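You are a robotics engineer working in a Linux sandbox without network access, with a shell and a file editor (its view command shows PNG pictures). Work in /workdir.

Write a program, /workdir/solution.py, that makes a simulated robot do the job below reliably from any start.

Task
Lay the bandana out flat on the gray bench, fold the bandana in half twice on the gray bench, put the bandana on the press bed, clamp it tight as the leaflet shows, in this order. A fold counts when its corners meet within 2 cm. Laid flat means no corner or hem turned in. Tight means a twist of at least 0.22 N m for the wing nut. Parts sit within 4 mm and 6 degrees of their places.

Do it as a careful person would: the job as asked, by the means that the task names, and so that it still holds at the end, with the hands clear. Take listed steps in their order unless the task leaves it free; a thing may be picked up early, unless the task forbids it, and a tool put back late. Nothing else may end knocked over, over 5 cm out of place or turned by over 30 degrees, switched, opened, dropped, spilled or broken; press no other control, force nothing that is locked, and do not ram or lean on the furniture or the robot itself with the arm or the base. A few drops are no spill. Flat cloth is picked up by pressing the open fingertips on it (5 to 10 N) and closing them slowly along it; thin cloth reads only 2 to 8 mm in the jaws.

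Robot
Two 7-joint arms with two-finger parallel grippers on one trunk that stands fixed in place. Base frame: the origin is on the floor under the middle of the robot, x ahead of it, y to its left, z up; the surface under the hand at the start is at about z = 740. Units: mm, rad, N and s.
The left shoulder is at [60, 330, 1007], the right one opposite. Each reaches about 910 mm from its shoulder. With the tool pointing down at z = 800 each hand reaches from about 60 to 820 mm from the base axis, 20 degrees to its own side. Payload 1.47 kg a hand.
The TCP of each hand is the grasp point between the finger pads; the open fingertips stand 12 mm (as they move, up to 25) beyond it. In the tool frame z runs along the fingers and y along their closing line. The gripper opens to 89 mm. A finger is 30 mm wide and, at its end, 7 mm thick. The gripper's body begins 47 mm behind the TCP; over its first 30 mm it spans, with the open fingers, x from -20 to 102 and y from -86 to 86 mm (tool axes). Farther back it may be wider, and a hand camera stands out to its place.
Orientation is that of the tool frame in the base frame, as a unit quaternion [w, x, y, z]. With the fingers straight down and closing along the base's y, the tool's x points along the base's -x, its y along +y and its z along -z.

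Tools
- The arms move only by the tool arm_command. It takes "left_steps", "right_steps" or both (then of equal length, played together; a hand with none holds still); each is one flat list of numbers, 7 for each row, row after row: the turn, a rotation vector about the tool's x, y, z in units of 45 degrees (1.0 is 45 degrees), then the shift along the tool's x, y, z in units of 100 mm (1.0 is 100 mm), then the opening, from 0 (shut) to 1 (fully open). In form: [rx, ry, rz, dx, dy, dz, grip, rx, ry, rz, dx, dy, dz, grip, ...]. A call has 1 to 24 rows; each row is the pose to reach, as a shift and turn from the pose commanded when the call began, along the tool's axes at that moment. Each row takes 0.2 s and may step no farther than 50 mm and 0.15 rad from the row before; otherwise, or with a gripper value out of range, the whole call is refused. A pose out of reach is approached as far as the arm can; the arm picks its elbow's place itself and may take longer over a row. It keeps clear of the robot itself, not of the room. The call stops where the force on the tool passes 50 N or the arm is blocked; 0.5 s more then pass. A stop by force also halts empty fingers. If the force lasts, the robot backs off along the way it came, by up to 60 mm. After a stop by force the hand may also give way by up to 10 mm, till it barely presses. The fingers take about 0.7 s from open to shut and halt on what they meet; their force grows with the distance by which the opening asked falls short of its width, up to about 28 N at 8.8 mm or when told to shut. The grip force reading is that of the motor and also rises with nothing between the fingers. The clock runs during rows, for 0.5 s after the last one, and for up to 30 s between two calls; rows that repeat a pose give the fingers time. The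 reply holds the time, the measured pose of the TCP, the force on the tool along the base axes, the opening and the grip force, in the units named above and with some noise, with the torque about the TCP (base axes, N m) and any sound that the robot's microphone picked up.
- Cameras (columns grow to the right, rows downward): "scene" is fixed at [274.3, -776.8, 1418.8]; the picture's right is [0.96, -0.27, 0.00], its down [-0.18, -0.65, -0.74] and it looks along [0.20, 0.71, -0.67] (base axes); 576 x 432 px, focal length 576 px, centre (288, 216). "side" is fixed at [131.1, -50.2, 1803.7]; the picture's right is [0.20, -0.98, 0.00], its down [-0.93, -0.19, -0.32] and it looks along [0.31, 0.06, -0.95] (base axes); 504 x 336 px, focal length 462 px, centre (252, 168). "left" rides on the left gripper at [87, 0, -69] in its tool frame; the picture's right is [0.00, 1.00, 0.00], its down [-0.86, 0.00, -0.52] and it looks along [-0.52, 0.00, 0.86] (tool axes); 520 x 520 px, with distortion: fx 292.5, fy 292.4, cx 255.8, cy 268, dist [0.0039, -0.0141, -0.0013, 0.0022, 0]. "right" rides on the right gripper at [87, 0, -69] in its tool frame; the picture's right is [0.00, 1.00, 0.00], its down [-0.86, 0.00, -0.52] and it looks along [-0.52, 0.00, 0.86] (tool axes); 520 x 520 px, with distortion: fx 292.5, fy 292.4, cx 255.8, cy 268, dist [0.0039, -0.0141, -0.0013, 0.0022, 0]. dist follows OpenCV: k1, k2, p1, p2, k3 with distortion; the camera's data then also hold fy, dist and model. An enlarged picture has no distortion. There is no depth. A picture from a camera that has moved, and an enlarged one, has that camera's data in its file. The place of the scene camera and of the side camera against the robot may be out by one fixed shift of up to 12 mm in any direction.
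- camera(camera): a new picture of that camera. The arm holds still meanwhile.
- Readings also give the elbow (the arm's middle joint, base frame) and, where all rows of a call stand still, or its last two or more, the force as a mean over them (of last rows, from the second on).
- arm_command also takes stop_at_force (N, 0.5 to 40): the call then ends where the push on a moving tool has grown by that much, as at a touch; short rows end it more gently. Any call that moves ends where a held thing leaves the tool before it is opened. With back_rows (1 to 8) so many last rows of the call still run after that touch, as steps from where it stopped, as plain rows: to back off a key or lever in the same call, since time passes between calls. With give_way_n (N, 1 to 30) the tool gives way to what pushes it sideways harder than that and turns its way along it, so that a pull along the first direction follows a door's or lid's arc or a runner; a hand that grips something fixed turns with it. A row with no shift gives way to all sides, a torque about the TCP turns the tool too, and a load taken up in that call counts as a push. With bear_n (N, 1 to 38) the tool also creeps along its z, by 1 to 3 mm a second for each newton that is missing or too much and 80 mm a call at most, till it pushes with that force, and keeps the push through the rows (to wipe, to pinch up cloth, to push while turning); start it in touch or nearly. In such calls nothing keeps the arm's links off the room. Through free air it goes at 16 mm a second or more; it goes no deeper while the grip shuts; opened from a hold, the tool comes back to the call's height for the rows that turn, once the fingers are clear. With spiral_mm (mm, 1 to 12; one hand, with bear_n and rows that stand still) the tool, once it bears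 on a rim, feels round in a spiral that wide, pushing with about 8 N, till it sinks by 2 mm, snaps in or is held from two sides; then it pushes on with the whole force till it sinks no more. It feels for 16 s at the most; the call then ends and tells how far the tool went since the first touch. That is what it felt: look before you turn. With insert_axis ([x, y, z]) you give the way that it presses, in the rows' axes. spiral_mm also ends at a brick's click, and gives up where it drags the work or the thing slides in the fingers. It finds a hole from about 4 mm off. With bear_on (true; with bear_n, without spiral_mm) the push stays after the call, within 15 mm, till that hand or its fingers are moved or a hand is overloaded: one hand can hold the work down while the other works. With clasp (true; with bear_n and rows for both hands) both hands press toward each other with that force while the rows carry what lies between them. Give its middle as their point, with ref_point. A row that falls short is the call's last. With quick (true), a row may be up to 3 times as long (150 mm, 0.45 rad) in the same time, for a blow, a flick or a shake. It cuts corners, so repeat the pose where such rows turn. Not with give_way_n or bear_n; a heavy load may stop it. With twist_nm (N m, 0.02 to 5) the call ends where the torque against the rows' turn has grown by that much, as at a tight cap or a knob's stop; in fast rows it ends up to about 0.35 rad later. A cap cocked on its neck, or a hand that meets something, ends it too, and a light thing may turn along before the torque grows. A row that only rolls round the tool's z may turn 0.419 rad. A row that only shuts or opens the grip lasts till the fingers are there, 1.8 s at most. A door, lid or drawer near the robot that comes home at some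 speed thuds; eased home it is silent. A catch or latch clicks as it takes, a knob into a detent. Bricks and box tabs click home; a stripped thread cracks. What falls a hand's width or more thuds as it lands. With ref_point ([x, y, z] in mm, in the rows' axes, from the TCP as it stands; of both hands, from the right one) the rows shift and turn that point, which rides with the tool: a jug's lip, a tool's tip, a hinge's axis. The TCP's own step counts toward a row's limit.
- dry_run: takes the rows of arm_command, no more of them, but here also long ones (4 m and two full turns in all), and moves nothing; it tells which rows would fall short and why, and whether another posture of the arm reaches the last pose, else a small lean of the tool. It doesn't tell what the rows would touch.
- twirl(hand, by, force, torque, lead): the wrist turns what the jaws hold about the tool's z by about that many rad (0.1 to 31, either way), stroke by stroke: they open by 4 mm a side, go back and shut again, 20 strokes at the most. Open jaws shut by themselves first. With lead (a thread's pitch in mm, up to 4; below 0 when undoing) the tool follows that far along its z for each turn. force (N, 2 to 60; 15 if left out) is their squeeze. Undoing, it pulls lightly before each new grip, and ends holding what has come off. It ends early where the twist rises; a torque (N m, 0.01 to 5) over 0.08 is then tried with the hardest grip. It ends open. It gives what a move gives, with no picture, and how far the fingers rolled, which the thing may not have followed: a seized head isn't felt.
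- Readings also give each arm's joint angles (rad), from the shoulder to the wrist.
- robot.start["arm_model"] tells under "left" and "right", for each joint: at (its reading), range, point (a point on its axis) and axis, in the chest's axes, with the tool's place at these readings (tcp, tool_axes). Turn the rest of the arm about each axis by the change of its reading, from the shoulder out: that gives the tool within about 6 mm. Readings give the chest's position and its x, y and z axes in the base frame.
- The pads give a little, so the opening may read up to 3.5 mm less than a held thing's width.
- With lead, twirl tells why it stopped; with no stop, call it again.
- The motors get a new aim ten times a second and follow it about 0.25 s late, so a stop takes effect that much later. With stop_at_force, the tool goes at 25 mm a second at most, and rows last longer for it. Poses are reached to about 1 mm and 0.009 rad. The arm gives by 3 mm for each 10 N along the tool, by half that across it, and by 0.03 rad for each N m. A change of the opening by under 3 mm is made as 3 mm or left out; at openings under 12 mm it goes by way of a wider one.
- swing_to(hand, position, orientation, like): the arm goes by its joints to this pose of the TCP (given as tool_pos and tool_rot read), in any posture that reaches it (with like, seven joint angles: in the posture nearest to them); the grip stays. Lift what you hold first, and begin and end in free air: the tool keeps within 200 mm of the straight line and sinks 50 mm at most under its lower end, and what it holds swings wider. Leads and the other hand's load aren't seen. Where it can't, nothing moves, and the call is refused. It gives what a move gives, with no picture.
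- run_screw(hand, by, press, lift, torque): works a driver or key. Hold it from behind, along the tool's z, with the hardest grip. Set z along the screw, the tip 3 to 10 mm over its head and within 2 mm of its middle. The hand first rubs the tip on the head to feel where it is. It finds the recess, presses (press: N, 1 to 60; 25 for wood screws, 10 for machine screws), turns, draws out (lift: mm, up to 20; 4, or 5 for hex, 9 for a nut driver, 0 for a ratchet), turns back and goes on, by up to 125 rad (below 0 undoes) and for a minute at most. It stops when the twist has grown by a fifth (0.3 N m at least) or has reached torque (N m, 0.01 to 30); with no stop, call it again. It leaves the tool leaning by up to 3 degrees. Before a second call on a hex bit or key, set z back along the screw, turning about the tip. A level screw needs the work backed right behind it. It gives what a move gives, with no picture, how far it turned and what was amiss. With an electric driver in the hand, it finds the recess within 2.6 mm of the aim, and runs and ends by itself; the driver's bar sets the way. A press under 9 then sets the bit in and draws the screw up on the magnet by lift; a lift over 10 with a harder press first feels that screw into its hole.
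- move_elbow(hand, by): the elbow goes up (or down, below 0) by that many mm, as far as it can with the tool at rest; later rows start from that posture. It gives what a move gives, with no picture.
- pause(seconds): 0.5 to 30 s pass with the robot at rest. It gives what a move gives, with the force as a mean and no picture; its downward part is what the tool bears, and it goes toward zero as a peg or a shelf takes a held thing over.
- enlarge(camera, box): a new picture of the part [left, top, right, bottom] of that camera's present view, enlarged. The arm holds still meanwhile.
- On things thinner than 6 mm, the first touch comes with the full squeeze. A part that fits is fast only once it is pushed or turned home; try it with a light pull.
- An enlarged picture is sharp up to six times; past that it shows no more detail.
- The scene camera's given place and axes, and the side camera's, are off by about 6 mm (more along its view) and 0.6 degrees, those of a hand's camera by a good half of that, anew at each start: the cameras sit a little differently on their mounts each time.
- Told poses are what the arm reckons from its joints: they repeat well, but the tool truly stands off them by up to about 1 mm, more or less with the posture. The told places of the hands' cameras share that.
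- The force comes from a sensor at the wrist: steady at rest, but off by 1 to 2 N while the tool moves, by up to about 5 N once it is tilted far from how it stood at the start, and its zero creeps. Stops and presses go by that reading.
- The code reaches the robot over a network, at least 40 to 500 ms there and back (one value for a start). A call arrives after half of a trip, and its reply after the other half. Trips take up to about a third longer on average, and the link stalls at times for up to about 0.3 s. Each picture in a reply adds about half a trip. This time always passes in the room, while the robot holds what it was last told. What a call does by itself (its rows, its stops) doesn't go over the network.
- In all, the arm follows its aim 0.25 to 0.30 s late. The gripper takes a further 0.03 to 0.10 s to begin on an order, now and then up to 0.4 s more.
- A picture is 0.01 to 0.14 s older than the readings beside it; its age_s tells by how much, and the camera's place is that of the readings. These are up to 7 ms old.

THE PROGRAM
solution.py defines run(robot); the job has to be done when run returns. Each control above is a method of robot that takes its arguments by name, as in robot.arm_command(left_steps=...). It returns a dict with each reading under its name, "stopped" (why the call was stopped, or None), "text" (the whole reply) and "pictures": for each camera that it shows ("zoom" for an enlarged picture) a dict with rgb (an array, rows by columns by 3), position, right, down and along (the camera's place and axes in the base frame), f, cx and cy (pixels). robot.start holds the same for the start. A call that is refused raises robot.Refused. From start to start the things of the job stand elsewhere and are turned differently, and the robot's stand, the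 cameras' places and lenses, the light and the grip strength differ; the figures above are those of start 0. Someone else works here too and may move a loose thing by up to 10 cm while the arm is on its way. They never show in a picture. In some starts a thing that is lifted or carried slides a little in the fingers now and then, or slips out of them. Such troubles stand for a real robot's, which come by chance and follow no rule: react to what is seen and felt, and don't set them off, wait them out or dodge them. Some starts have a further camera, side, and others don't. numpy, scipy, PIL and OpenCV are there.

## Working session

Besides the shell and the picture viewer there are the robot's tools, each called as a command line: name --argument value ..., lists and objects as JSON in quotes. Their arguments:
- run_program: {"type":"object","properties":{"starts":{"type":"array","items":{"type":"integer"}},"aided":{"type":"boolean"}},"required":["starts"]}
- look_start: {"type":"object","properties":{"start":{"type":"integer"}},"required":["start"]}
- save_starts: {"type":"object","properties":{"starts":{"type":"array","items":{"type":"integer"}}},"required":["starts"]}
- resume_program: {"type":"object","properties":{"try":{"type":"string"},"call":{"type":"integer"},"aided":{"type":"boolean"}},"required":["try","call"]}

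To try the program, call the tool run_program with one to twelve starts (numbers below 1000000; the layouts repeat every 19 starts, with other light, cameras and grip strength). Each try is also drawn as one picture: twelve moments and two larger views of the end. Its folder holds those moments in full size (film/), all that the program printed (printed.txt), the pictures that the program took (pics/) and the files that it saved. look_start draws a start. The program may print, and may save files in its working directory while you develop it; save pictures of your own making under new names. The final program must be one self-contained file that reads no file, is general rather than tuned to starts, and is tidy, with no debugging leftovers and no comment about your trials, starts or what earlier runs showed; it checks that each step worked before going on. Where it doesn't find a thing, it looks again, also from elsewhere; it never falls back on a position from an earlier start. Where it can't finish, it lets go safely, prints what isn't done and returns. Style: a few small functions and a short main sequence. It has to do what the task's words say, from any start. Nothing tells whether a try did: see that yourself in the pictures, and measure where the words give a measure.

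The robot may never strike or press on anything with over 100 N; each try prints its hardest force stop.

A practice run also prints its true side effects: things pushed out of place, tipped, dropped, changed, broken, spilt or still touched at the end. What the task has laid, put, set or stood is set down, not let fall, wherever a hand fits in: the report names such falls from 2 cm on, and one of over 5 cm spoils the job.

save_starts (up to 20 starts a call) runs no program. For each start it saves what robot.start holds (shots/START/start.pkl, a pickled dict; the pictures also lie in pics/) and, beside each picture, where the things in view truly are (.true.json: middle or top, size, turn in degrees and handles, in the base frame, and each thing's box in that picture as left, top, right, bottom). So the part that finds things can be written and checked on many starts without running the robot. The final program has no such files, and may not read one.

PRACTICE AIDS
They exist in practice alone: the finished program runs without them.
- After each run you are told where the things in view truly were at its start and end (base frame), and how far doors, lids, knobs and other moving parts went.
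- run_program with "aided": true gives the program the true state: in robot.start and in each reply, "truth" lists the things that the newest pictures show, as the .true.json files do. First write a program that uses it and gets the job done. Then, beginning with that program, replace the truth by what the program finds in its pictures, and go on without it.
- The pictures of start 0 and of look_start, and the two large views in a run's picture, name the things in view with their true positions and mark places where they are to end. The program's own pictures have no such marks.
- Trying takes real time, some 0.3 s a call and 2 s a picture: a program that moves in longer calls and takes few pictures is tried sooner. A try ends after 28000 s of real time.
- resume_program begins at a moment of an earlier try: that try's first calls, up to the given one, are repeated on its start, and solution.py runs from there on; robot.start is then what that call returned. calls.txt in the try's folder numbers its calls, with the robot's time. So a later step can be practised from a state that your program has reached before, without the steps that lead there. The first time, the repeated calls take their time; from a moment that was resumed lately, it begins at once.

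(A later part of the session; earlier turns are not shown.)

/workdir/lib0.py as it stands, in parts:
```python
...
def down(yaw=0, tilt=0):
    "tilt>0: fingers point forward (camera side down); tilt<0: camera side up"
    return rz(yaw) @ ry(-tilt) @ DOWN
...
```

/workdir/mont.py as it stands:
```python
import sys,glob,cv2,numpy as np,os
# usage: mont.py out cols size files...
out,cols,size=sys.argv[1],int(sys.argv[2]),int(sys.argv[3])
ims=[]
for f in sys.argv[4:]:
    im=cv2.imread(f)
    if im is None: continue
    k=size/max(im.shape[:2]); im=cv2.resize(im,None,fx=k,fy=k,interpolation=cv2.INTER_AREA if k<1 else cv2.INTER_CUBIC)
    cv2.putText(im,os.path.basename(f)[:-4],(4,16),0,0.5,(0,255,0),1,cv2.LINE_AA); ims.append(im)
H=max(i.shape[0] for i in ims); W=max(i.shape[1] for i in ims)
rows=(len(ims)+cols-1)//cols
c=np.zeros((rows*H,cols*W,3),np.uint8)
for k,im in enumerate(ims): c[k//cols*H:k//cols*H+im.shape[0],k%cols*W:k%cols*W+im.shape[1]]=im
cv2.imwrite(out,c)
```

run_program --starts '[0,1,2,3]' --aided true

```text
start 0: the program crashed; ended at 17 s after 12 calls; force stops 0; side effects: bandana is still touched; picture: runs/005_start0/film.png
truly, at the start (base frame, mm): bandana middle [508.0, 29.0, 767.0], its own corners [[420.0, 99.0, 741.0], [506.0, 31.0, 741.0], [565.0, -64.0, 741.0], [513.0, 75.0, 779.0]], 17% lying open; gray bench top [618.0, -10.0, 740.0], turned -90.0 degrees; press bed top [433.0, -335.0, 756.0], turned -90.0 degrees; diamond resist plate middle [438.0, 283.0, 770.0], turned -85.0 degrees; pressure puck middle [319.0, 211.0, 757.0], turned -85.0 degrees; clamp bar middle [425.0, 417.0, 762.0], turned -85.0 degrees; stop collar middle [347.0, 345.0, 757.0], turned -85.0 degrees; steel washer middle [528.0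, 230.0, 757.0], turned -85.0 degrees; stop collar middle [516.0, 360.0, 757.0], turned -85.0 degrees; steel washer middle [587.0, 236.0, 757.0], turned -85.0 degrees; wing nut middle [244.0, 289.0, 748.0], turned 0.0 degrees; wing nut middle [663.0, 260.0, 748.0], turned 60.0 degrees; press parts board middle [434.0, 317.0, 750.0], turned -85.0 degrees; shibori press middle [433.0, -335.0, 782.0], turned -90.0 degrees; press leaflet middle [770.0, -76.0, 873.0], turned -75.0 degrees
truly, at the end (base frame, mm): bandana middle [468.0, 14.0, 886.0], its own corners [[414.0, 22.0, 1081.0], [425.0, 22.0, 830.0], [513.0, -30.0, 741.0], [391.0, 16.0, 802.0]], 10% lying open; gray bench top [618.0, -10.0, 740.0], turned -90.0 degrees; press bed top [433.0, -335.0, 756.0], turned -90.0 degrees; diamond resist plate middle [438.0, 283.0, 770.0], turned -85.0 degrees; pressure puck middle [319.0, 211.0, 757.0], turned -85.0 degrees; clamp bar middle [425.0, 417.0, 762.0], turned -85.0 degrees; stop collar middle [347.0, 345.0, 757.0], turned -85.0 degrees; steel washer middle [528.0, 230.0, 757.0], turned -85.0 degrees; stop collar middle [516.0, 360.0, 757.0], turned -85.0 degrees; steel washer middle [587.0, 236.0, 757.0], turned -85.0 degrees; wing nut middle [244.0, 289.0, 748.0], turned 0.0 degrees; wing nut middle [663.0, 260.0, 748.0], turned 60.0 degrees; press parts board middle [434.0, 317.0, 750.0], turned -85.0 degrees; press leaflet middle [770.0, -76.0, 873.0], turned -75.0 degrees
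Traceback (most recent call last):
  File "solution.py", line 95, in run
    b.play({'right': b.line('right', [mid[0] + 150, mid[1] + 0, 1180]) + b.line('right', [mid[0] - 220, mid[1], 800], frm=([mid[0] + 150, mid[1], 1180], down(0), 0))})
    ~~~~~~^^^^^^^^^^^^^^^^^^^^^^^^^^^^^^^^^^^^^^^^^^^^^^^^^^^^^^^^^^^^^^^^^^^^^^^^^^^^^^^^^^^^^^^^^^^^^^^^^^^^^^^^^^^^^^^^^^^^^^^^^^^^^^^^^^^^^^^^^^^^^^^^^^^^^^^^^^^^^
  File "solution.py", line 41, in play
    r = s.r.arm_command(**{h + '_steps': s.rows(h, v[i:i + 24]) for h, v in paths.items()}, **kw)
Refused: row 6 steps farther than a row can; nothing moved

start 1: the program ran to its end; ended at 17 s after 15 calls; force stops 0; side effects: none; picture: runs/005_start1/film.png
truly, at the start (base frame, mm): bandana middle [399.0, 95.0, 760.0], its own corners [[308.0, 144.0, 742.0], [394.0, 98.0, 741.0], [501.0, 36.0, 741.0], [353.0, 109.0, 770.0]], 18% lying open; gray bench top [618.0, 90.0, 740.0], turned -90.0 degrees; press bed top [433.0, -235.0, 756.0], turned -90.0 degrees; diamond resist plate middle [433.0, 380.0, 770.0], turned -90.0 degrees; pressure puck middle [308.0, 320.0, 757.0], turned -90.0 degrees; clamp bar middle [433.0, 515.0, 762.0], turned -90.0 degrees; stop collar middle [348.0, 450.0, 757.0], turned -90.0 degrees; steel washer middle [518.0, 320.0, 757.0], turned -90.0 degrees; stop collar middle [518.0, 450.0, 757.0], turned -90.0 degrees; steel washer middle [578.0, 320.0, 757.0], turned -90.0 degrees; wing nut middle [255.0, 393.0, 756.0], turned 98.0 degrees; wing nut middle [672.0, 339.0, 748.0], turned 33.0 degrees; press parts board middle [433.0, 415.0, 750.0], turned -90.0 degrees; shibori press middle [433.0, -235.0, 782.0], turned -90.0 degrees; press leaflet middle [747.0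, 51.0, 873.0], turned -89.0 degrees
truly, at the end (base frame, mm): bandana middle [457.0, 80.0, 767.0], its own corners [[315.0, 60.0, 744.0], [484.0, 121.0, 750.0], [540.0, 101.0, 741.0], [496.0, 38.0, 741.0]], 23% lying open; gray bench top [618.0, 90.0, 740.0], turned -90.0 degrees; press bed top [433.0, -235.0, 756.0], turned -90.0 degrees; diamond resist plate middle [433.0, 380.0, 770.0], turned -90.0 degrees; pressure puck middle [308.0, 320.0, 757.0], turned -90.0 degrees; clamp bar middle [433.0, 515.0, 762.0], turned -90.0 degrees; stop collar middle [348.0, 450.0, 757.0], turned -90.0 degrees; steel washer middle [518.0, 320.0, 757.0], turned -90.0 degrees; stop collar middle [518.0, 450.0, 757.0], turned -90.0 degrees; steel washer middle [578.0, 320.0, 757.0], turned -90.0 degrees; wing nut middle [255.0, 393.0, 756.0], turned 98.0 degrees; wing nut middle [672.0, 339.0, 748.0], turned 33.0 degrees; press parts board middle [433.0, 415.0, 750.0], turned -90.0 degrees; press leaflet middle [747.0, 51.0, 873.0], turned -89.0 degrees

start 2: the program ran to its end; ended at 15 s after 15 calls; force stops 0; side effects: none; picture: runs/005_start2/film.png
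truly, at the start (base frame, mm): bandana middle [485.0, 126.0, 765.0], its own corners [[379.0, 160.0, 747.0], [464.0, 137.0, 741.0], [597.0, 83.0, 741.0], [445.0, 159.0, 781.0]], 17% lying open; gray bench top [668.0, 140.0, 740.0], turned -90.0 degrees; press bed top [483.0, -185.0, 756.0], turned -90.0 degrees; diamond resist plate middle [481.0, 426.0, 770.0], turned -92.0 degrees; pressure puck middle [353.0, 371.0, 757.0], turned -92.0 degrees; clamp bar middle [486.0, 560.0, 762.0], turned -92.0 degrees; stop collar middle [399.0, 499.0, 757.0], turned -92.0 degrees; steel washer middle [563.0, 362.0, 757.0], turned -92.0 degrees; stop collar middle [568.0, 492.0, 757.0], turned -92.0 degrees; steel washer middle [623.0, 360.0, 757.0], turned -92.0 degrees; wing nut middle [291.0, 386.0, 748.0], turned 6.0 degrees; wing nut middle [678.0, 574.0, 748.0], turned 21.0 degrees; press parts board middle [482.0, 461.0, 750.0], turned -92.0 degrees; shibori press middle [483.0, -185.0, 782.0], turned -90.0 degrees; press leaflet middle [794.0, 74.0, 873.0], turned -82.0 degrees
truly, at the end (base frame, mm): bandana middle [485.0, 127.0, 769.0], its own corners [[397.0, 166.0, 755.0], [496.0, 54.0, 756.0], [512.0, 66.0, 763.0], [472.0, 177.0, 752.0]], 13% lying open; gray bench top [668.0, 140.0, 740.0], turned -90.0 degrees; press bed top [483.0, -185.0, 756.0], turned -90.0 degrees; diamond resist plate middle [481.0, 426.0, 770.0], turned -92.0 degrees; pressure puck middle [353.0, 371.0, 757.0], turned -92.0 degrees; clamp bar middle [486.0, 560.0, 762.0], turned -92.0 degrees; stop collar middle [399.0, 499.0, 757.0], turned -92.0 degrees; steel washer middle [563.0, 362.0, 757.0], turned -92.0 degrees; stop collar middle [568.0, 492.0, 757.0], turned -92.0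 degrees; steel washer middle [623.0, 360.0, 757.0], turned -92.0 degrees; wing nut middle [291.0, 386.0, 748.0], turned 6.0 degrees; wing nut middle [678.0, 574.0, 748.0], turned 21.0 degrees; press parts board middle [482.0, 461.0, 750.0], turned -92.0 degrees; press leaflet middle [794.0, 74.0, 873.0], turned -82.0 degrees

start 3: the program ran to its end; ended at 19 s after 15 calls; force stops 0; side effects: none; picture: runs/005_start3/film.png
truly, at the start (base frame, mm): bandana middle [487.0, 83.0, 767.0], its own corners [[382.0, 121.0, 741.0], [480.0, 81.0, 741.0], [556.0, 15.0, 741.0], [483.0, 125.0, 792.0]], 16% lying open; gray bench top [668.0, 40.0, 740.0], turned -90.0 degrees; press bed top [483.0, -285.0, 756.0], turned -90.0 degrees; diamond resist plate middle [483.0, 330.0, 770.0], turned -90.0 degrees; pressure puck middle [358.0, 270.0, 757.0], turned -90.0 degrees; clamp bar middle [515.0, 496.0, 757.0], turned 103.0 degrees; stop collar middle [398.0, 400.0, 757.0], turned -90.0 degrees; steel washer middle [568.0, 270.0, 757.0], turned -90.0 degrees; stop collar middle [568.0, 400.0, 757.0], turned -90.0 degrees; steel washer middle [628.0, 270.0, 757.0], turned -90.0 degrees; wing nut middle [308.0, 307.0, 756.0], turned 86.0 degrees; wing nut middle [765.0, 291.0, 748.0], turned 41.0 degrees; shibori press middle [483.0, -285.0, 782.0], turned -90.0 degrees; press parts board middle [483.0, 365.0, 750.0], turned -90.0 degrees; press leaflet middle [792.0, -1.0, 873.0], turned -82.0 degrees
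truly, at the end (base frame, mm): bandana middle [548.0, 18.0, 762.0], its own corners [[409.0, -8.0, 741.0], [553.0, 29.0, 741.0], [555.0, 46.0, 741.0], [561.0, -48.0, 741.0]], 24% lying open; gray bench top [668.0, 40.0, 740.0], turned -90.0 degrees; press bed top [483.0, -285.0, 756.0], turned -90.0 degrees; diamond resist plate middle [483.0, 330.0, 770.0], turned -90.0 degrees; pressure puck middle [358.0, 270.0, 757.0], turned -90.0 degrees; clamp bar middle [515.0, 496.0, 757.0], turned 103.0 degrees; stop collar middle [398.0, 400.0, 757.0], turned -90.0 degrees; steel washer middle [568.0, 270.0, 757.0], turned -90.0 degrees; stop collar middle [568.0, 400.0, 757.0], turned -90.0 degrees; steel washer middle [628.0, 270.0, 757.0], turned -90.0 degrees; wing nut middle [308.0, 307.0, 756.0], turned 86.0 degrees; wing nut middle [765.0, 291.0, 748.0], turned 41.0 degrees; press parts board middle [483.0, 365.0, 750.0], turned -90.0 degrees; press leaflet middle [792.0, -1.0, 873.0], turned -82.0 degrees
```

```bash
cd /workdir; ds=$(ls -d runs/* | tail -4); for d in $ds; do ls -l --time-style=full-iso $d/pics | sed -n '3p;$p' | cut -c30-; done; d=$(ls -d runs/* | tail -4 | head -1); cut -c1-400 $d/log.txt; python3 mont.py v/a.png 6 330 $(for d in $ds; do ls $d/a?.png; done)
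```

```text
17 1970-01-01 00:00:00.000000000 +0000 000_left.png
82 1970-01-01 00:00:00.000000000 +0000 013_right.png
43 1970-01-01 00:00:00.000000000 +0000 000_left.png
25 1970-01-01 00:00:00.000000000 +0000 017_right.png
48 1970-01-01 00:00:00.000000000 +0000 000_left.png
66 1970-01-01 00:00:00.000000000 +0000 017_right.png
61 1970-01-01 00:00:00.000000000 +0000 000_left.png
06 1970-01-01 00:00:00.000000000 +0000 018_right.png
{'name': 'bandana', 'centre': [508.0, 29.0, 767.0], 'corners': [[457.0, -38.0, 747.0], [565.0, -64.0, 741.0], [570.0, 66.0, 784.0], [420.0, 99.0, 741.0]], 'top_z': 814.0, 'own_corners': [[420.0, 99.0, 741.0], [506.0, 31.0, 741.0], [565.0, -64.0, 741.0], [513.0, 75.0, 779.0]], 'lies_open': 0.17} 0
cmd 6 rows 3.2s clk 2.3 stop  right [534.6, 12.3, 972.8] F[0.2, -0.2, 0.2] w88.8 left [349.3, 405.2, 1000.1] F[0.0, -0.3, -0.3] w88.8
shot right a0 1.7s
cmd 7 rows 3.2s clk 5.3 stop  right [430.5, 89.8, 860.3] F[-0.2, 0.6, 0.1] w44.4
cmd 3 rows 3.2s clk 6.8 stop  right [432.0, 89.7, 778.8] F[0.2, 0.4, 0.2] w44.4
cmd 1 rows 6.9s clk 8.6 stop stopped in row 1 (right hand): the force on the tool changed by as muc right [431.4, 90.8, 764.6] F[-0.4, 0.0, 0.9] w44.4
shot right a1 2.7s
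cmd 6 rows 19.4s clk 12.5 stop  right [432.0, 91.3, 765.5] F[0.0, -0.3, 5.9] w2.0
shot right a2 4.6s
cmd 14 rows 26.5s clk 15.6 stop  right [432.1, 18.5, 1096.9] F[0.1, 0.1, -0.4] w2.0 left [397.6, 344.2, 1034.1] F[-0.4, 0.2, -0.1] w88.8
shot left a3 3.1s
[{'name': 'bandana', 'centre': [477.0, 15.0, 887.0], 'corners': [[415.0, 22.0, 1082.0], [532.0, -39.0, 773.0], [549.0, 43.0, 741.0], [472.0, 77.0, 817.0]], 'top_z': 1097.0, 'own_corners': [[415.0, 22.0, 1082.0], [452.0, 27.0, 827.0], [513.0, -30.0, 741.0], [426.0, 33.0, 798.0]], 'lies_open': 0.1}]
shot right a4 4.4s
```

View /workdir/v/a.png

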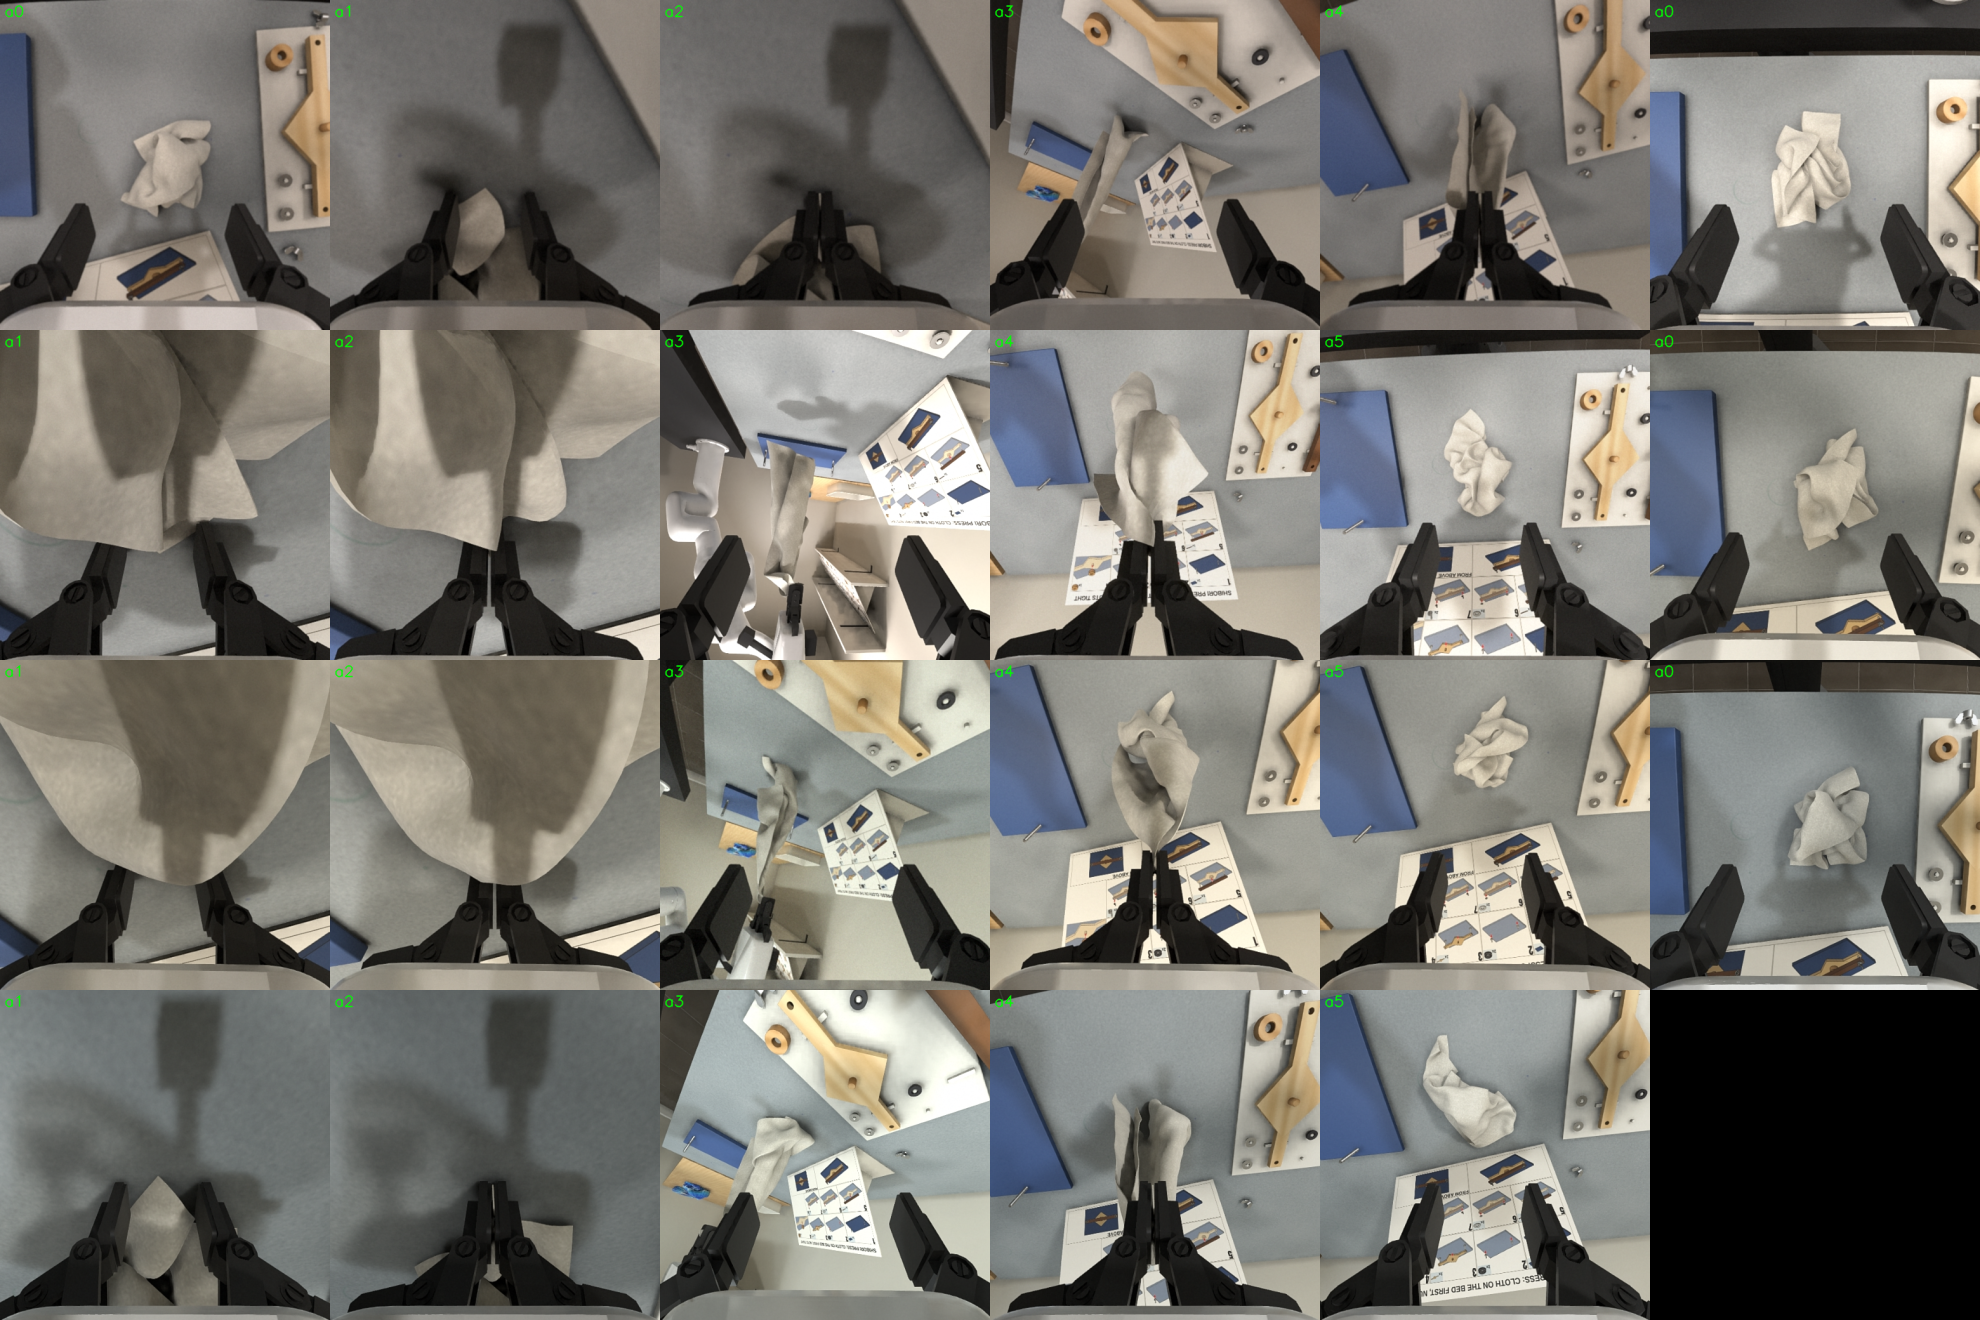

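```bash
cd /workdir; cat > kin.py <<'E'
class Arm:
    def __init__(s, model, chest):
        s.at = np.array(model['at']); s.lim = np.array(model['range'])
        s.pt = np.array(model['point']) + chest; s.ax = np.array(model['axis'])
        s.ax /= np.linalg.norm(s.ax, axis=1)[:, None]
        s.tcp = np.array(model['tcp']) + chest
        s.R0 = Rot.from_matrix(np.array(model['tool_axes']).T).as_matrix()
    def fk(s, q):
        R, t = np.eye(3), np.zeros(3); pts, axs = [], []
        for a, p, d in zip(s.ax, s.pt, q - s.at):
            pts.append(R @ p + t); axs.append(R @ a)
            Q = cv2.Rodrigues(a * d)[0]
            t = t + R @ (p - Q @ p); R = R @ Q
        return R @ s.tcp + t, R @ s.R0, np.array(pts), np.array(axs)
    def ik(s, p, R, q, rest=None, it=80):
        q = np.array(q, float)
        for k in range(it):
            p1, R1, pts, axs = s.fk(q)
            e = np.r_[(p - p1) / 300, cv2.Rodrigues(R @ R1.T)[0].ravel()]
            J = np.vstack([np.cross(axs, p1 - pts).T / 300, axs.T])
            Ji = J.T @ np.linalg.inv(J @ J.T + 1e-3 * np.eye(6))
            dq = Ji @ e
            if rest is not None and k < it - 15: dq += (np.eye(7) - Ji @ J) @ (rest - q) * 0.3
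            q = np.clip(q + dq * min(1, 0.3 / max(abs(dq).max(), 1e-9)), s.lim[:, 0] + .03, s.lim[:, 1] - .03)
            if np.linalg.norm(e) < 1e-4 and rest is None: break
        return q, np.linalg.norm(e)
E
cat lib0.py kin.py > /tmp/k.py; cat >> /tmp/k.py <<'E'
import pickle
s=pickle.load(open('shots/0/start.pkl','rb')); s2=pickle.load(open('shots/5/start.pkl','rb'))
np.set_printoptions(precision=2,suppress=True,linewidth=150)
for h in ('left','right'):
    A=Arm(s['arm_model'][h],np.array(s['chest position']))
    print(A.fk(np.array(s2[h+'_joint angles']))[0], s2[h+'_tool_pos'])
    print(A.fk(np.zeros(7))[0:2]); print(A.fk(np.zeros(7))[2:])
    sh=np.array([60,330 if h=='left' else -330,0])
    q0=np.array(s[h+'_joint angles'])
    for p in ([250,0,770],[450,0,770],[650,0,770],[450,330,770],[250,330,770],[450,-330,770],[450,0,1250]):
        q,e=A.ik(np.array(p,float),down(0),q0,q0*[1,1,0,1,0,1,1]); print(h,p,q,round(e,3),A.fk(q)[2][3])
for i in range(19):
    s=pickle.load(open(f'shots/{i}/start.pkl','rb')); print(s['left_joint angles'],s['right_joint angles'], s['left_tool_rot'][1:3],s['right_tool_rot'][1:3]) if i<7 else 0
E
python3 /tmp/k.py
```

```text
[ 426.98  413.33 1014.83] [426.8, 413.5, 1015.1]
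(array([ -40.83,  330.05, 1889.35]), array([[-1., -0., -0.],
       [ 0., -1.,  0.],
       [-0.,  0.,  1.]]))
(array([[  60.1 ,  330.  , 1007.  ],
       [  60.1 ,  330.  , 1007.  ],
       [  60.1 ,  330.05, 1300.02],
       [ 112.55,  329.98, 1300.  ],
       [  35.04,  330.03, 1642.56],
       [  35.04,  330.03, 1642.56],
       [ -40.85,  330.03, 1739.55]]), array([[ 0.,  0., -1.],
       [ 0.,  1.,  0.],
       [-0.,  0., -1.],
       [ 0.,  1., -0.],
       [-0., -0., -1.],
       [ 0.,  1., -0.],
       [ 0., -0., -1.]]))
left [250, 0, 770] [ 1.19  0.12 -0.13  2.58  0.04  0.45 -2.12] 0.0 [  98.8   252.58 1291.8 ]
left [450, 0, 770] [ 0.9   0.45 -0.2   2.08  0.15  0.63 -2.54] 0.0 [ 176.19  200.86 1248.76]
left [650, 0, 770] [ 0.59  0.96 -0.13  1.18  0.12  1.01 -2.69] 0.0 [ 287.59  185.59 1133.48]
left [450, 330, 770] [ 1.71 -0.81 -1.76  2.45 -1.13  0.91 -2.35] 0.0 [ 141.79  540.   1201.5 ]
left [250, 330, 770] [ 0.29 -0.64 -0.58  3.13 -0.63  0.59 -2.79] 0.164 [ -64.99  397.74 1268.47]
left [450, -330, 770] [ 1.05  1.27 -0.03  0.61  0.03  1.24 -2.11] 0.126 [ 209.29   75.05 1043.64]
left [450, 0, 1250] [ 0.75  0.48 -0.11  0.53  0.06  2.13 -2.46] 0.021 [ 196.82  211.35 1243.29]
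[551.36 -25.59 991.7 ] [551.1, -25.6, 992.1]
(array([ -40.9 , -330.05, 1889.29]), array([[-1., -0.,  0.],
       [ 0., -1.,  0.],
       [ 0.,  0.,  1.]]))
(array([[  60.1 , -330.  , 1007.  ],
       [  60.1 , -330.  , 1007.  ],
       [  60.16, -329.98, 1300.  ],
       [ 112.61, -330.06, 1300.  ],
       [  35.07, -330.06, 1642.51],
       [  35.07, -330.06, 1642.51],
       [ -40.93, -330.  , 1739.49]]), array([[ 0.,  0.,  1.],
       [ 0.,  1.,  0.],
       [ 0.,  0.,  1.],
       [ 0.,  1., -0.],
       [-0.,  0.,  1.],
       [ 0.,  1., -0.],
       [ 0.,  0.,  1.]]))
right [250, 0, 770] [ 1.06  0.12 -0.01  2.58  0.    0.45 -2.09] 0.0 [ 102.91 -254.98 1291.86]
right [450, 0, 770] [ 0.82  0.44 -0.12  2.08  0.09  0.62 -2.5 ] 0.0 [ 182.11 -207.83 1249.47]
right [650, 0, 770] [ 0.57  0.95 -0.09  1.18  0.08  1.01 -2.67] 0.0 [ 289.9  -189.82 1134.05]
right [450, 330, 770] [ 1.04  1.28 -0.02  0.58  0.02  1.25 -2.11] 0.128 [ 210.03  -74.96 1039.82]
right [250, 330, 770] [ 1.32  1.   -0.05  1.09  0.05  1.05 -1.87] 0.0 [ 131.34  -64.14 1120.35]
right [450, -330, 770] [ 0.07  0.14 -0.07  2.54  0.02  0.46 -3.02] 0.136 [ 153.04 -326.95 1289.77]
right [450, 0, 1250] [ 0.72  0.61 -0.07  0.28  0.05  2.24 -2.45] 0.021 [ 222.02 -194.15 1216.6 ]
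[1.248, -0.576, -0.843, 2.176, -0.426, 1.388, -2.567] [0.974, -0.182, -0.454, 1.965, -0.082, 1.34, -2.597] [0.0, 1.0] [0.0, 1.0]
[-1.004, -0.475, 0.77, 2.089, 0.33, 1.414, 2.794] [0.634, -0.152, 0.073, 1.904, 0.012, 1.389, -2.438] [0.0, 1.0] [0.0, 1.0]
[-0.463, -0.25, 0.101, 2.19, 0.026, 1.199, 2.768] [0.517, 0.164, 0.187, 1.789, -0.035, 1.19, -2.428] [0.0, 1.0] [0.0, 1.0]
[0.644, -0.435, -0.297, 2.248, -0.126, 1.312, -2.733] [0.733, -0.127, -0.227, 2.059, -0.031, 1.204, -2.621] [-0.001, 1.0] [0.0, 1.0]
[-0.892, -0.625, 0.559, 2.175, 0.314, 1.518, 2.702] [0.41, 0.084, 0.232, 1.885, -0.021, 1.175, -2.492] [0.0, 1.0] [0.0, 1.0]
[-0.649, -0.368, 0.368, 2.243, 0.138, 1.248, 2.794] [0.12, 0.405, 0.548, 1.501, -0.215, 1.297, -2.452] [0.0, 1.0] [0.0, 1.0]
[-1.335, -0.546, 0.803, 2.004, 0.384, 1.539, 2.52] [0.663, -0.124, 0.061, 1.838, 0.007, 1.428, -2.421] [-0.001, 1.0] [-0.001, 1.0]
```

View /workdir/runs/005_start3/film.png

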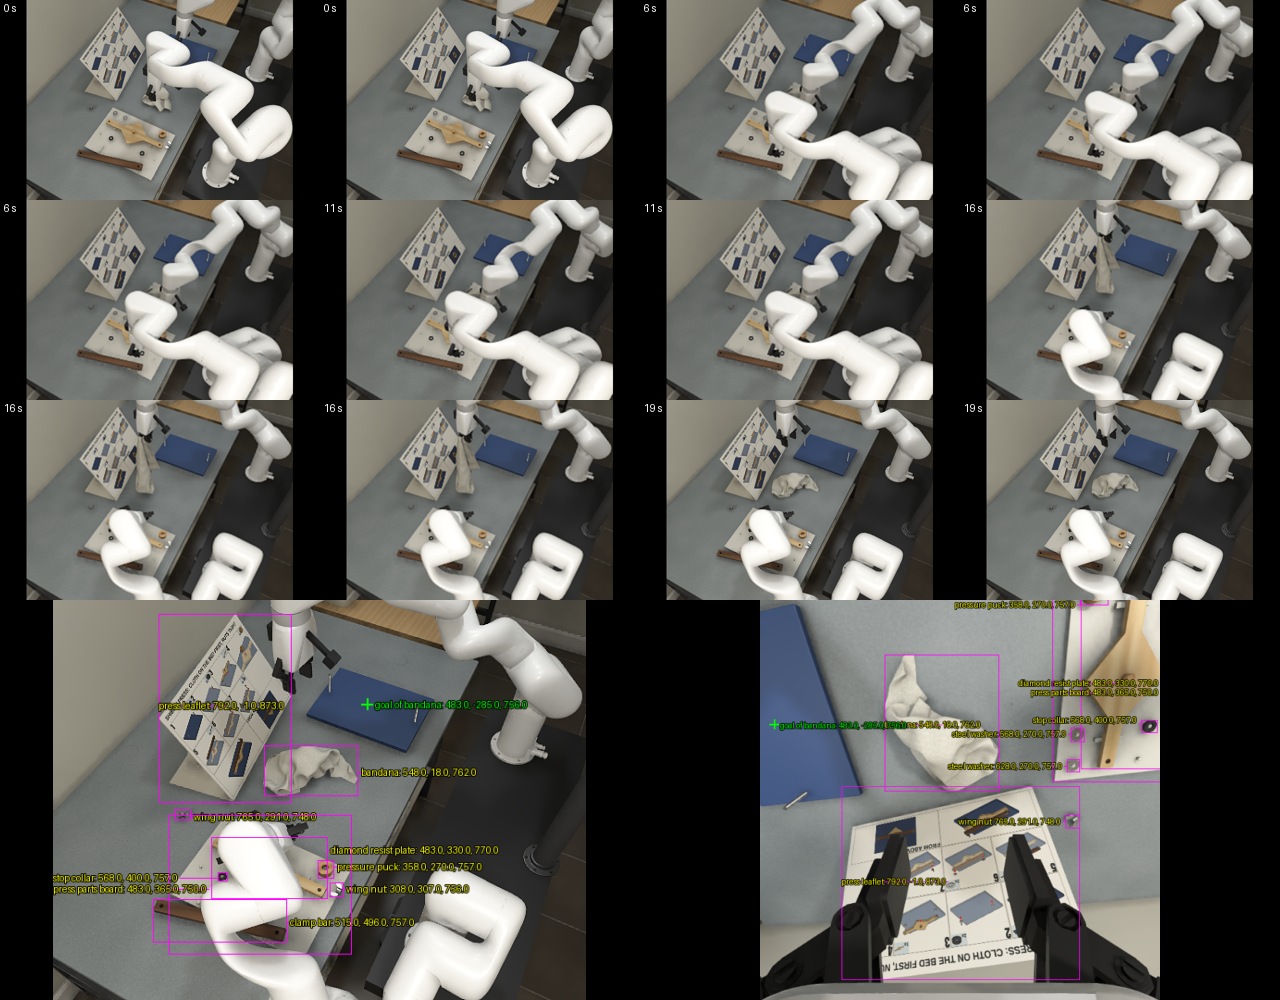

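```bash
cd /workdir; cat > lib0.py <<'E'
import time, pickle
import numpy as np, cv2
from scipy.spatial.transform import Rotation as Rot

def log(*a):
    with open('log.txt','a') as f: print(*a,file=f)
np.set_printoptions(precision=1, suppress=True, linewidth=200)
DOWN = np.diag([-1.0, 1.0, -1.0])
UP = np.array([0, 0, 1.0])
HANDS = ('left', 'right')
def turn(axis, deg): return Rot.from_rotvec(np.asarray(axis, float) / np.linalg.norm(axis) * np.radians(deg)).as_matrix()
def down(yaw=0, tilt=0, roll=0):
    "tilt>0: camera side down; tilt<0: camera side up"
    return turn(UP, yaw) @ turn([0, 1, 0], -tilt) @ turn([1, 0, 0], roll) @ DOWN
def unit(v): return np.asarray(v, float) / np.linalg.norm(v)
def heading(v): return np.degrees(np.arctan2(v[1], v[0]))
def way(deg): return np.array([np.cos(np.radians(deg)), np.sin(np.radians(deg)), 0.0])
def at_z(p, z): return np.array([p[0], p[1], z], float)
def quat(R):
    q = Rot.from_matrix(R).as_quat(); return [float(q[3]), float(q[0]), float(q[1]), float(q[2])]

class Arm:
    def __init__(s, model, chest):
        s.at = np.array(model['at']); s.lim = np.array(model['range'])
        s.pt = np.array(model['point']) + chest; s.ax = np.array(model['axis'])
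        s.ax /= np.linalg.norm(s.ax, axis=1)[:, None]
        s.tcp = np.array(model['tcp']) + chest
        s.R0 = Rot.from_matrix(np.array(model['tool_axes']).T).as_matrix()
    def fk(s, q):
        R, t = np.eye(3), np.zeros(3); pts, axs = [], []
        for a, p, d in zip(s.ax, s.pt, q - s.at):
            pts.append(R @ p + t); axs.append(R @ a)
            Q = cv2.Rodrigues(a * d)[0]
            t = t + R @ (p - Q @ p); R = R @ Q
        return R @ s.tcp + t, R @ s.R0, np.array(pts), np.array(axs)
    def ik(s, p, R, q, it=40):
        q = np.array(q, float); w = np.array([1, 1, .05, 1, 1, 1, 1])
        for k in range(it):
            p1, R1, pts, axs = s.fk(q)
            e = np.r_[(p - p1) / 300, cv2.Rodrigues(R @ R1.T)[0].ravel()]
            if np.linalg.norm(e) < 1e-3: return q
            J = np.vstack([np.cross(axs, p1 - pts).T / 300, axs.T]) * w
            dq = w * (J.T @ np.linalg.solve(J @ J.T + 1e-3 * np.eye(6), e))
            q = q + dq * min(1, 0.5 / max(abs(dq).max(), 1e-9))
            q[6] = (q[6] + np.pi) % (2 * np.pi) - np.pi
            q[:6] = np.clip(q[:6], s.lim[:6, 0] + .05, s.lim[:6, 1] - .05)
    def posture(s, p, R):
        az = np.radians(heading(p - 250 * R[:, 2] - s.pt[0])) * s.ax[0][2]
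        q = np.array([az, .3, 0, 2.0, 0, .85, 0])
        q[6] = cv2.Rodrigues(R @ s.fk(q)[1].T)[0].ravel() @ s.fk(q)[3][6]
        return s.ik(p, R, q)

class Bot:
    def __init__(s, robot):
        s.r = robot; s.p = {}; s.R = {}; s.g = {}; s.q = {}; s.w = {}; s.F = {}; s.truth = robot.start.get('truth')
        s.read(robot.start)
        for h in HANDS: s.g[h] = s.w[h] / 88.8 if s.w[h] > 12 else 0.0
        s.arm = {h: Arm(robot.start['arm_model'][h], np.array(robot.start['chest position'])) for h in HANDS} if 'arm_model' in robot.start else None
    def read(s, r):
        if 'left_tool_pos' in r:
            s.last = r
            for h in HANDS:
                s.p[h] = np.array(r[h + '_tool_pos'], float)
                w, x, y, z = r[h + '_tool_rot']
                s.R[h] = Rot.from_quat([x, y, z, w]).as_matrix()
                s.q[h] = np.array(r[h + '_joint angles']); s.w[h] = r[h + '_width']; s.F[h] = np.array(r[h + '_wrist_force'])
        return r
    def note(s, what, r, t, hs):
        extra = [l for l in r['text'].split('\n') if not l.startswith(('left_', 'right_', 'chest', 'clock', 'left joints', 'right joints'))]
        log(what, '%.0fs' % (time.time() - t), 'clk', r.get('clock'), *[f"{h[0]} {r[h+'_tool_pos']} F{r[h+'_wrist_force']} w{r[h+'_width']} q{np.round(s.q[h],1)}" for h in hs], ' | '.join(extra)[:260])
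    def rows(s, h, poses):
        out = []
        for p, R, g in poses:
            out += list(Rot.from_matrix(s.R[h].T @ R).as_rotvec() / (np.pi / 4)) + list(s.R[h].T @ (p - s.p[h]) / 100) + [min(1, g)]
        return [float(v) for v in out]
    def play(s, paths, **kw):
        n = max(len(v) for v in paths.values())
        paths = {h: v + [v[-1]] * (n - len(v)) for h, v in paths.items()}
        for i in range(0, n, 24):
            t = time.time()
            r = s.r.arm_command(**{h + '_steps': s.rows(h, v[i:i + 24]) for h, v in paths.items()}, **kw)
            s.read(r)
            for h in paths: s.g[h] = paths[h][i:i + 24][-1][2]
            s.note('cmd%d' % min(24, n - i), r, t, paths)
            if r['stopped'] or any(np.linalg.norm(s.p[h] - v[i:i+24][-1][0]) > 15 for h, v in paths.items()): break
        return r
    def route(s, legs, step=40, ang=0.13):
        "legs: list of {hand: (p, R, g)}; None keeps a value"
        hs = {h for leg in legs for h in leg}
        cur = {h: (s.p[h], s.R[h], s.g[h]) for h in hs}; out = {h: [] for h in hs}
        for leg in legs:
            new = {h: tuple(c if v is None else v for c, v in zip(cur[h], tuple(leg.get(h, ())) + (None,) * 3)) for h in hs}
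            rv = {h: Rot.from_matrix(cur[h][1].T @ new[h][1]).as_rotvec() for h in hs}
            n = max(1, *[int(np.ceil(max(np.linalg.norm(np.array(new[h][0]) - cur[h][0]) / step, np.linalg.norm(rv[h]) / ang))) for h in hs])
            for h in hs:
                out[h] += [(cur[h][0] + (np.array(new[h][0]) - cur[h][0]) * k / n, cur[h][1] @ Rot.from_rotvec(rv[h] * k / n).as_matrix(), new[h][2]) for k in range(1, n + 1)]
            cur = {h: (np.array(v[0], float), v[1], v[2]) for h, v in new.items()}
        return out
    def run(s, legs, step=40, ang=0.13, **kw): return s.play(s.route(legs, step, ang), **kw)
    def go(s, h, p=None, R=None, g=None, step=40, **kw): return s.run([{h: (p, R, g)}], step, **kw)
    def swing(s, h, p, R):
        t = time.time(); p = np.array(p, float)
        q = s.arm[h].posture(p, R)
        if q is None: log('no posture', h, p)
        r = s.r.swing_to(hand=h, position=[float(v) for v in p], orientation=quat(R), **({} if q is None else {'like': [float(v) for v in q]}))
        s.read(r); s.note('swing', r, t, [h])
    def shot(s, cam, name=None, box=None):
        t = time.time()
        r = s.r.camera(camera=cam) if box is None else s.r.enlarge(camera=cam, box=box)
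        p = r['pictures'][cam if box is None else 'zoom']
        if name: cv2.imwrite(name + '.png', p['rgb'][..., ::-1]); pickle.dump((p, r.get('truth')), open(name + '.pkl', 'wb'))
        s.truth = r.get('truth')
        c = thing(s.truth or [], 'bandana')
        log('shot', cam, name, '%.0fs' % (time.time() - t), c and (np.array(c[0]['own_corners']).astype(int).tolist(), c[0]['lies_open'], c[0]['top_z']))
        return p
def thing(truth, name):
    return [t for t in truth if t['name'] == name]
def look(at, dist, yaw=0, tilt=-31):
    R = down(yaw, tilt)
    cam = np.array(at, float) - dist * (R @ np.array([-0.52, 0, 0.854]))
    return cam - R @ np.array([87, 0, -69.]), R
E
cat > e.py <<'E'
OUT = {'left': -90, 'right': 90}
SIDE = {'left': 1, 'right': -1}
def near_yaw(a, ref): return ref + (a - ref + 90) % 180 - 90
def pinch(b, h, q, yaw, w=0.45):
    b.swing(h, at_z(q, 880), down(yaw))
    b.go(h, at_z(q, 768), g=w)
    b.play({h: [(b.p[h], b.R[h], g) for g in [w] + list(np.linspace(w, 0, 5)[1:])]}, bear_n=6)
def corners(b): return np.array(thing(b.truth, 'bandana')[0]['own_corners'])
def run(robot):
    b = Bot(robot)
    bed = np.array(thing(b.truth, 'press bed')[0]['top'])
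    mid = np.array([np.clip(bed[0], 450, 500), bed[1] + 310, 740])
    cs = corners(b); cen = np.array(thing(b.truth, 'bandana')[0]['centre'])
    kl, kr = (0, 2) if cs[0][1] > cs[2][1] else (2, 0)
    b.swing('right', [400, mid[1] - 300, 1000], down(90))
    d = unit(at_z(cen - cs[kl], 0))
    pinch(b, 'left', cs[kl] + 14 * d, near_yaw(heading(d), -90))
    b.run([{'left': (b.p['left'] + [0, 0, 30],)}, {'left': (mid + [0, 200, 150], down(-90))}])
    b.shot('right', 'a0')
    cs = corners(b); cen = np.array(thing(b.truth, 'bandana')[0]['centre'])
    d = unit(at_z(cen - cs[kr], 0))
    pinch(b, 'right', cs[kr] + 14 * d, near_yaw(heading(d), 90))
    def both(x, z, half): return {h: (mid + [x, SIDE[h] * half, z], down(OUT[h])) for h in HANDS}
    b.run([{'right': (b.p['right'] + [0, 0, 50],)}, both(50, 300, 150)])
    for half in (170, 185, 195, 205):
        b.run([both(50, 300, half)])
        if b.F['right'][1] - b.F['left'][1] > 3: break
    b.shot('scene', 'a1'); b.shot('left', 'a2')
    b.run([both(80, 260, half), both(-130, 35, half)], step=30)
    b.run([{h: (None, None, 0.4) for h in HANDS}, {}, both(-130, 150, half + 30)])
    b.swing('left', [350, mid[1] + 300, 1000], down(-90))
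    b.swing('right', *look(mid - [40, 0, 0], 400, 90, -15))
    b.shot('right', 'a3')
E
cat lib0.py e.py > solution.py
cat > show.sh <<'E'
#!/bin/bash
# show.sh cols size pattern [nth-last batch]
cd /workdir; n=$(ls runs | cut -d_ -f1 | sort -u | tail -${4:-1} | head -1)
python3 mont.py v/a.png $1 $2 $(for d in $(ls -dv runs/${n}_*); do ls -v $d/$3.png; done)
E
chmod +x show.sh
```

```text
(no output)
```

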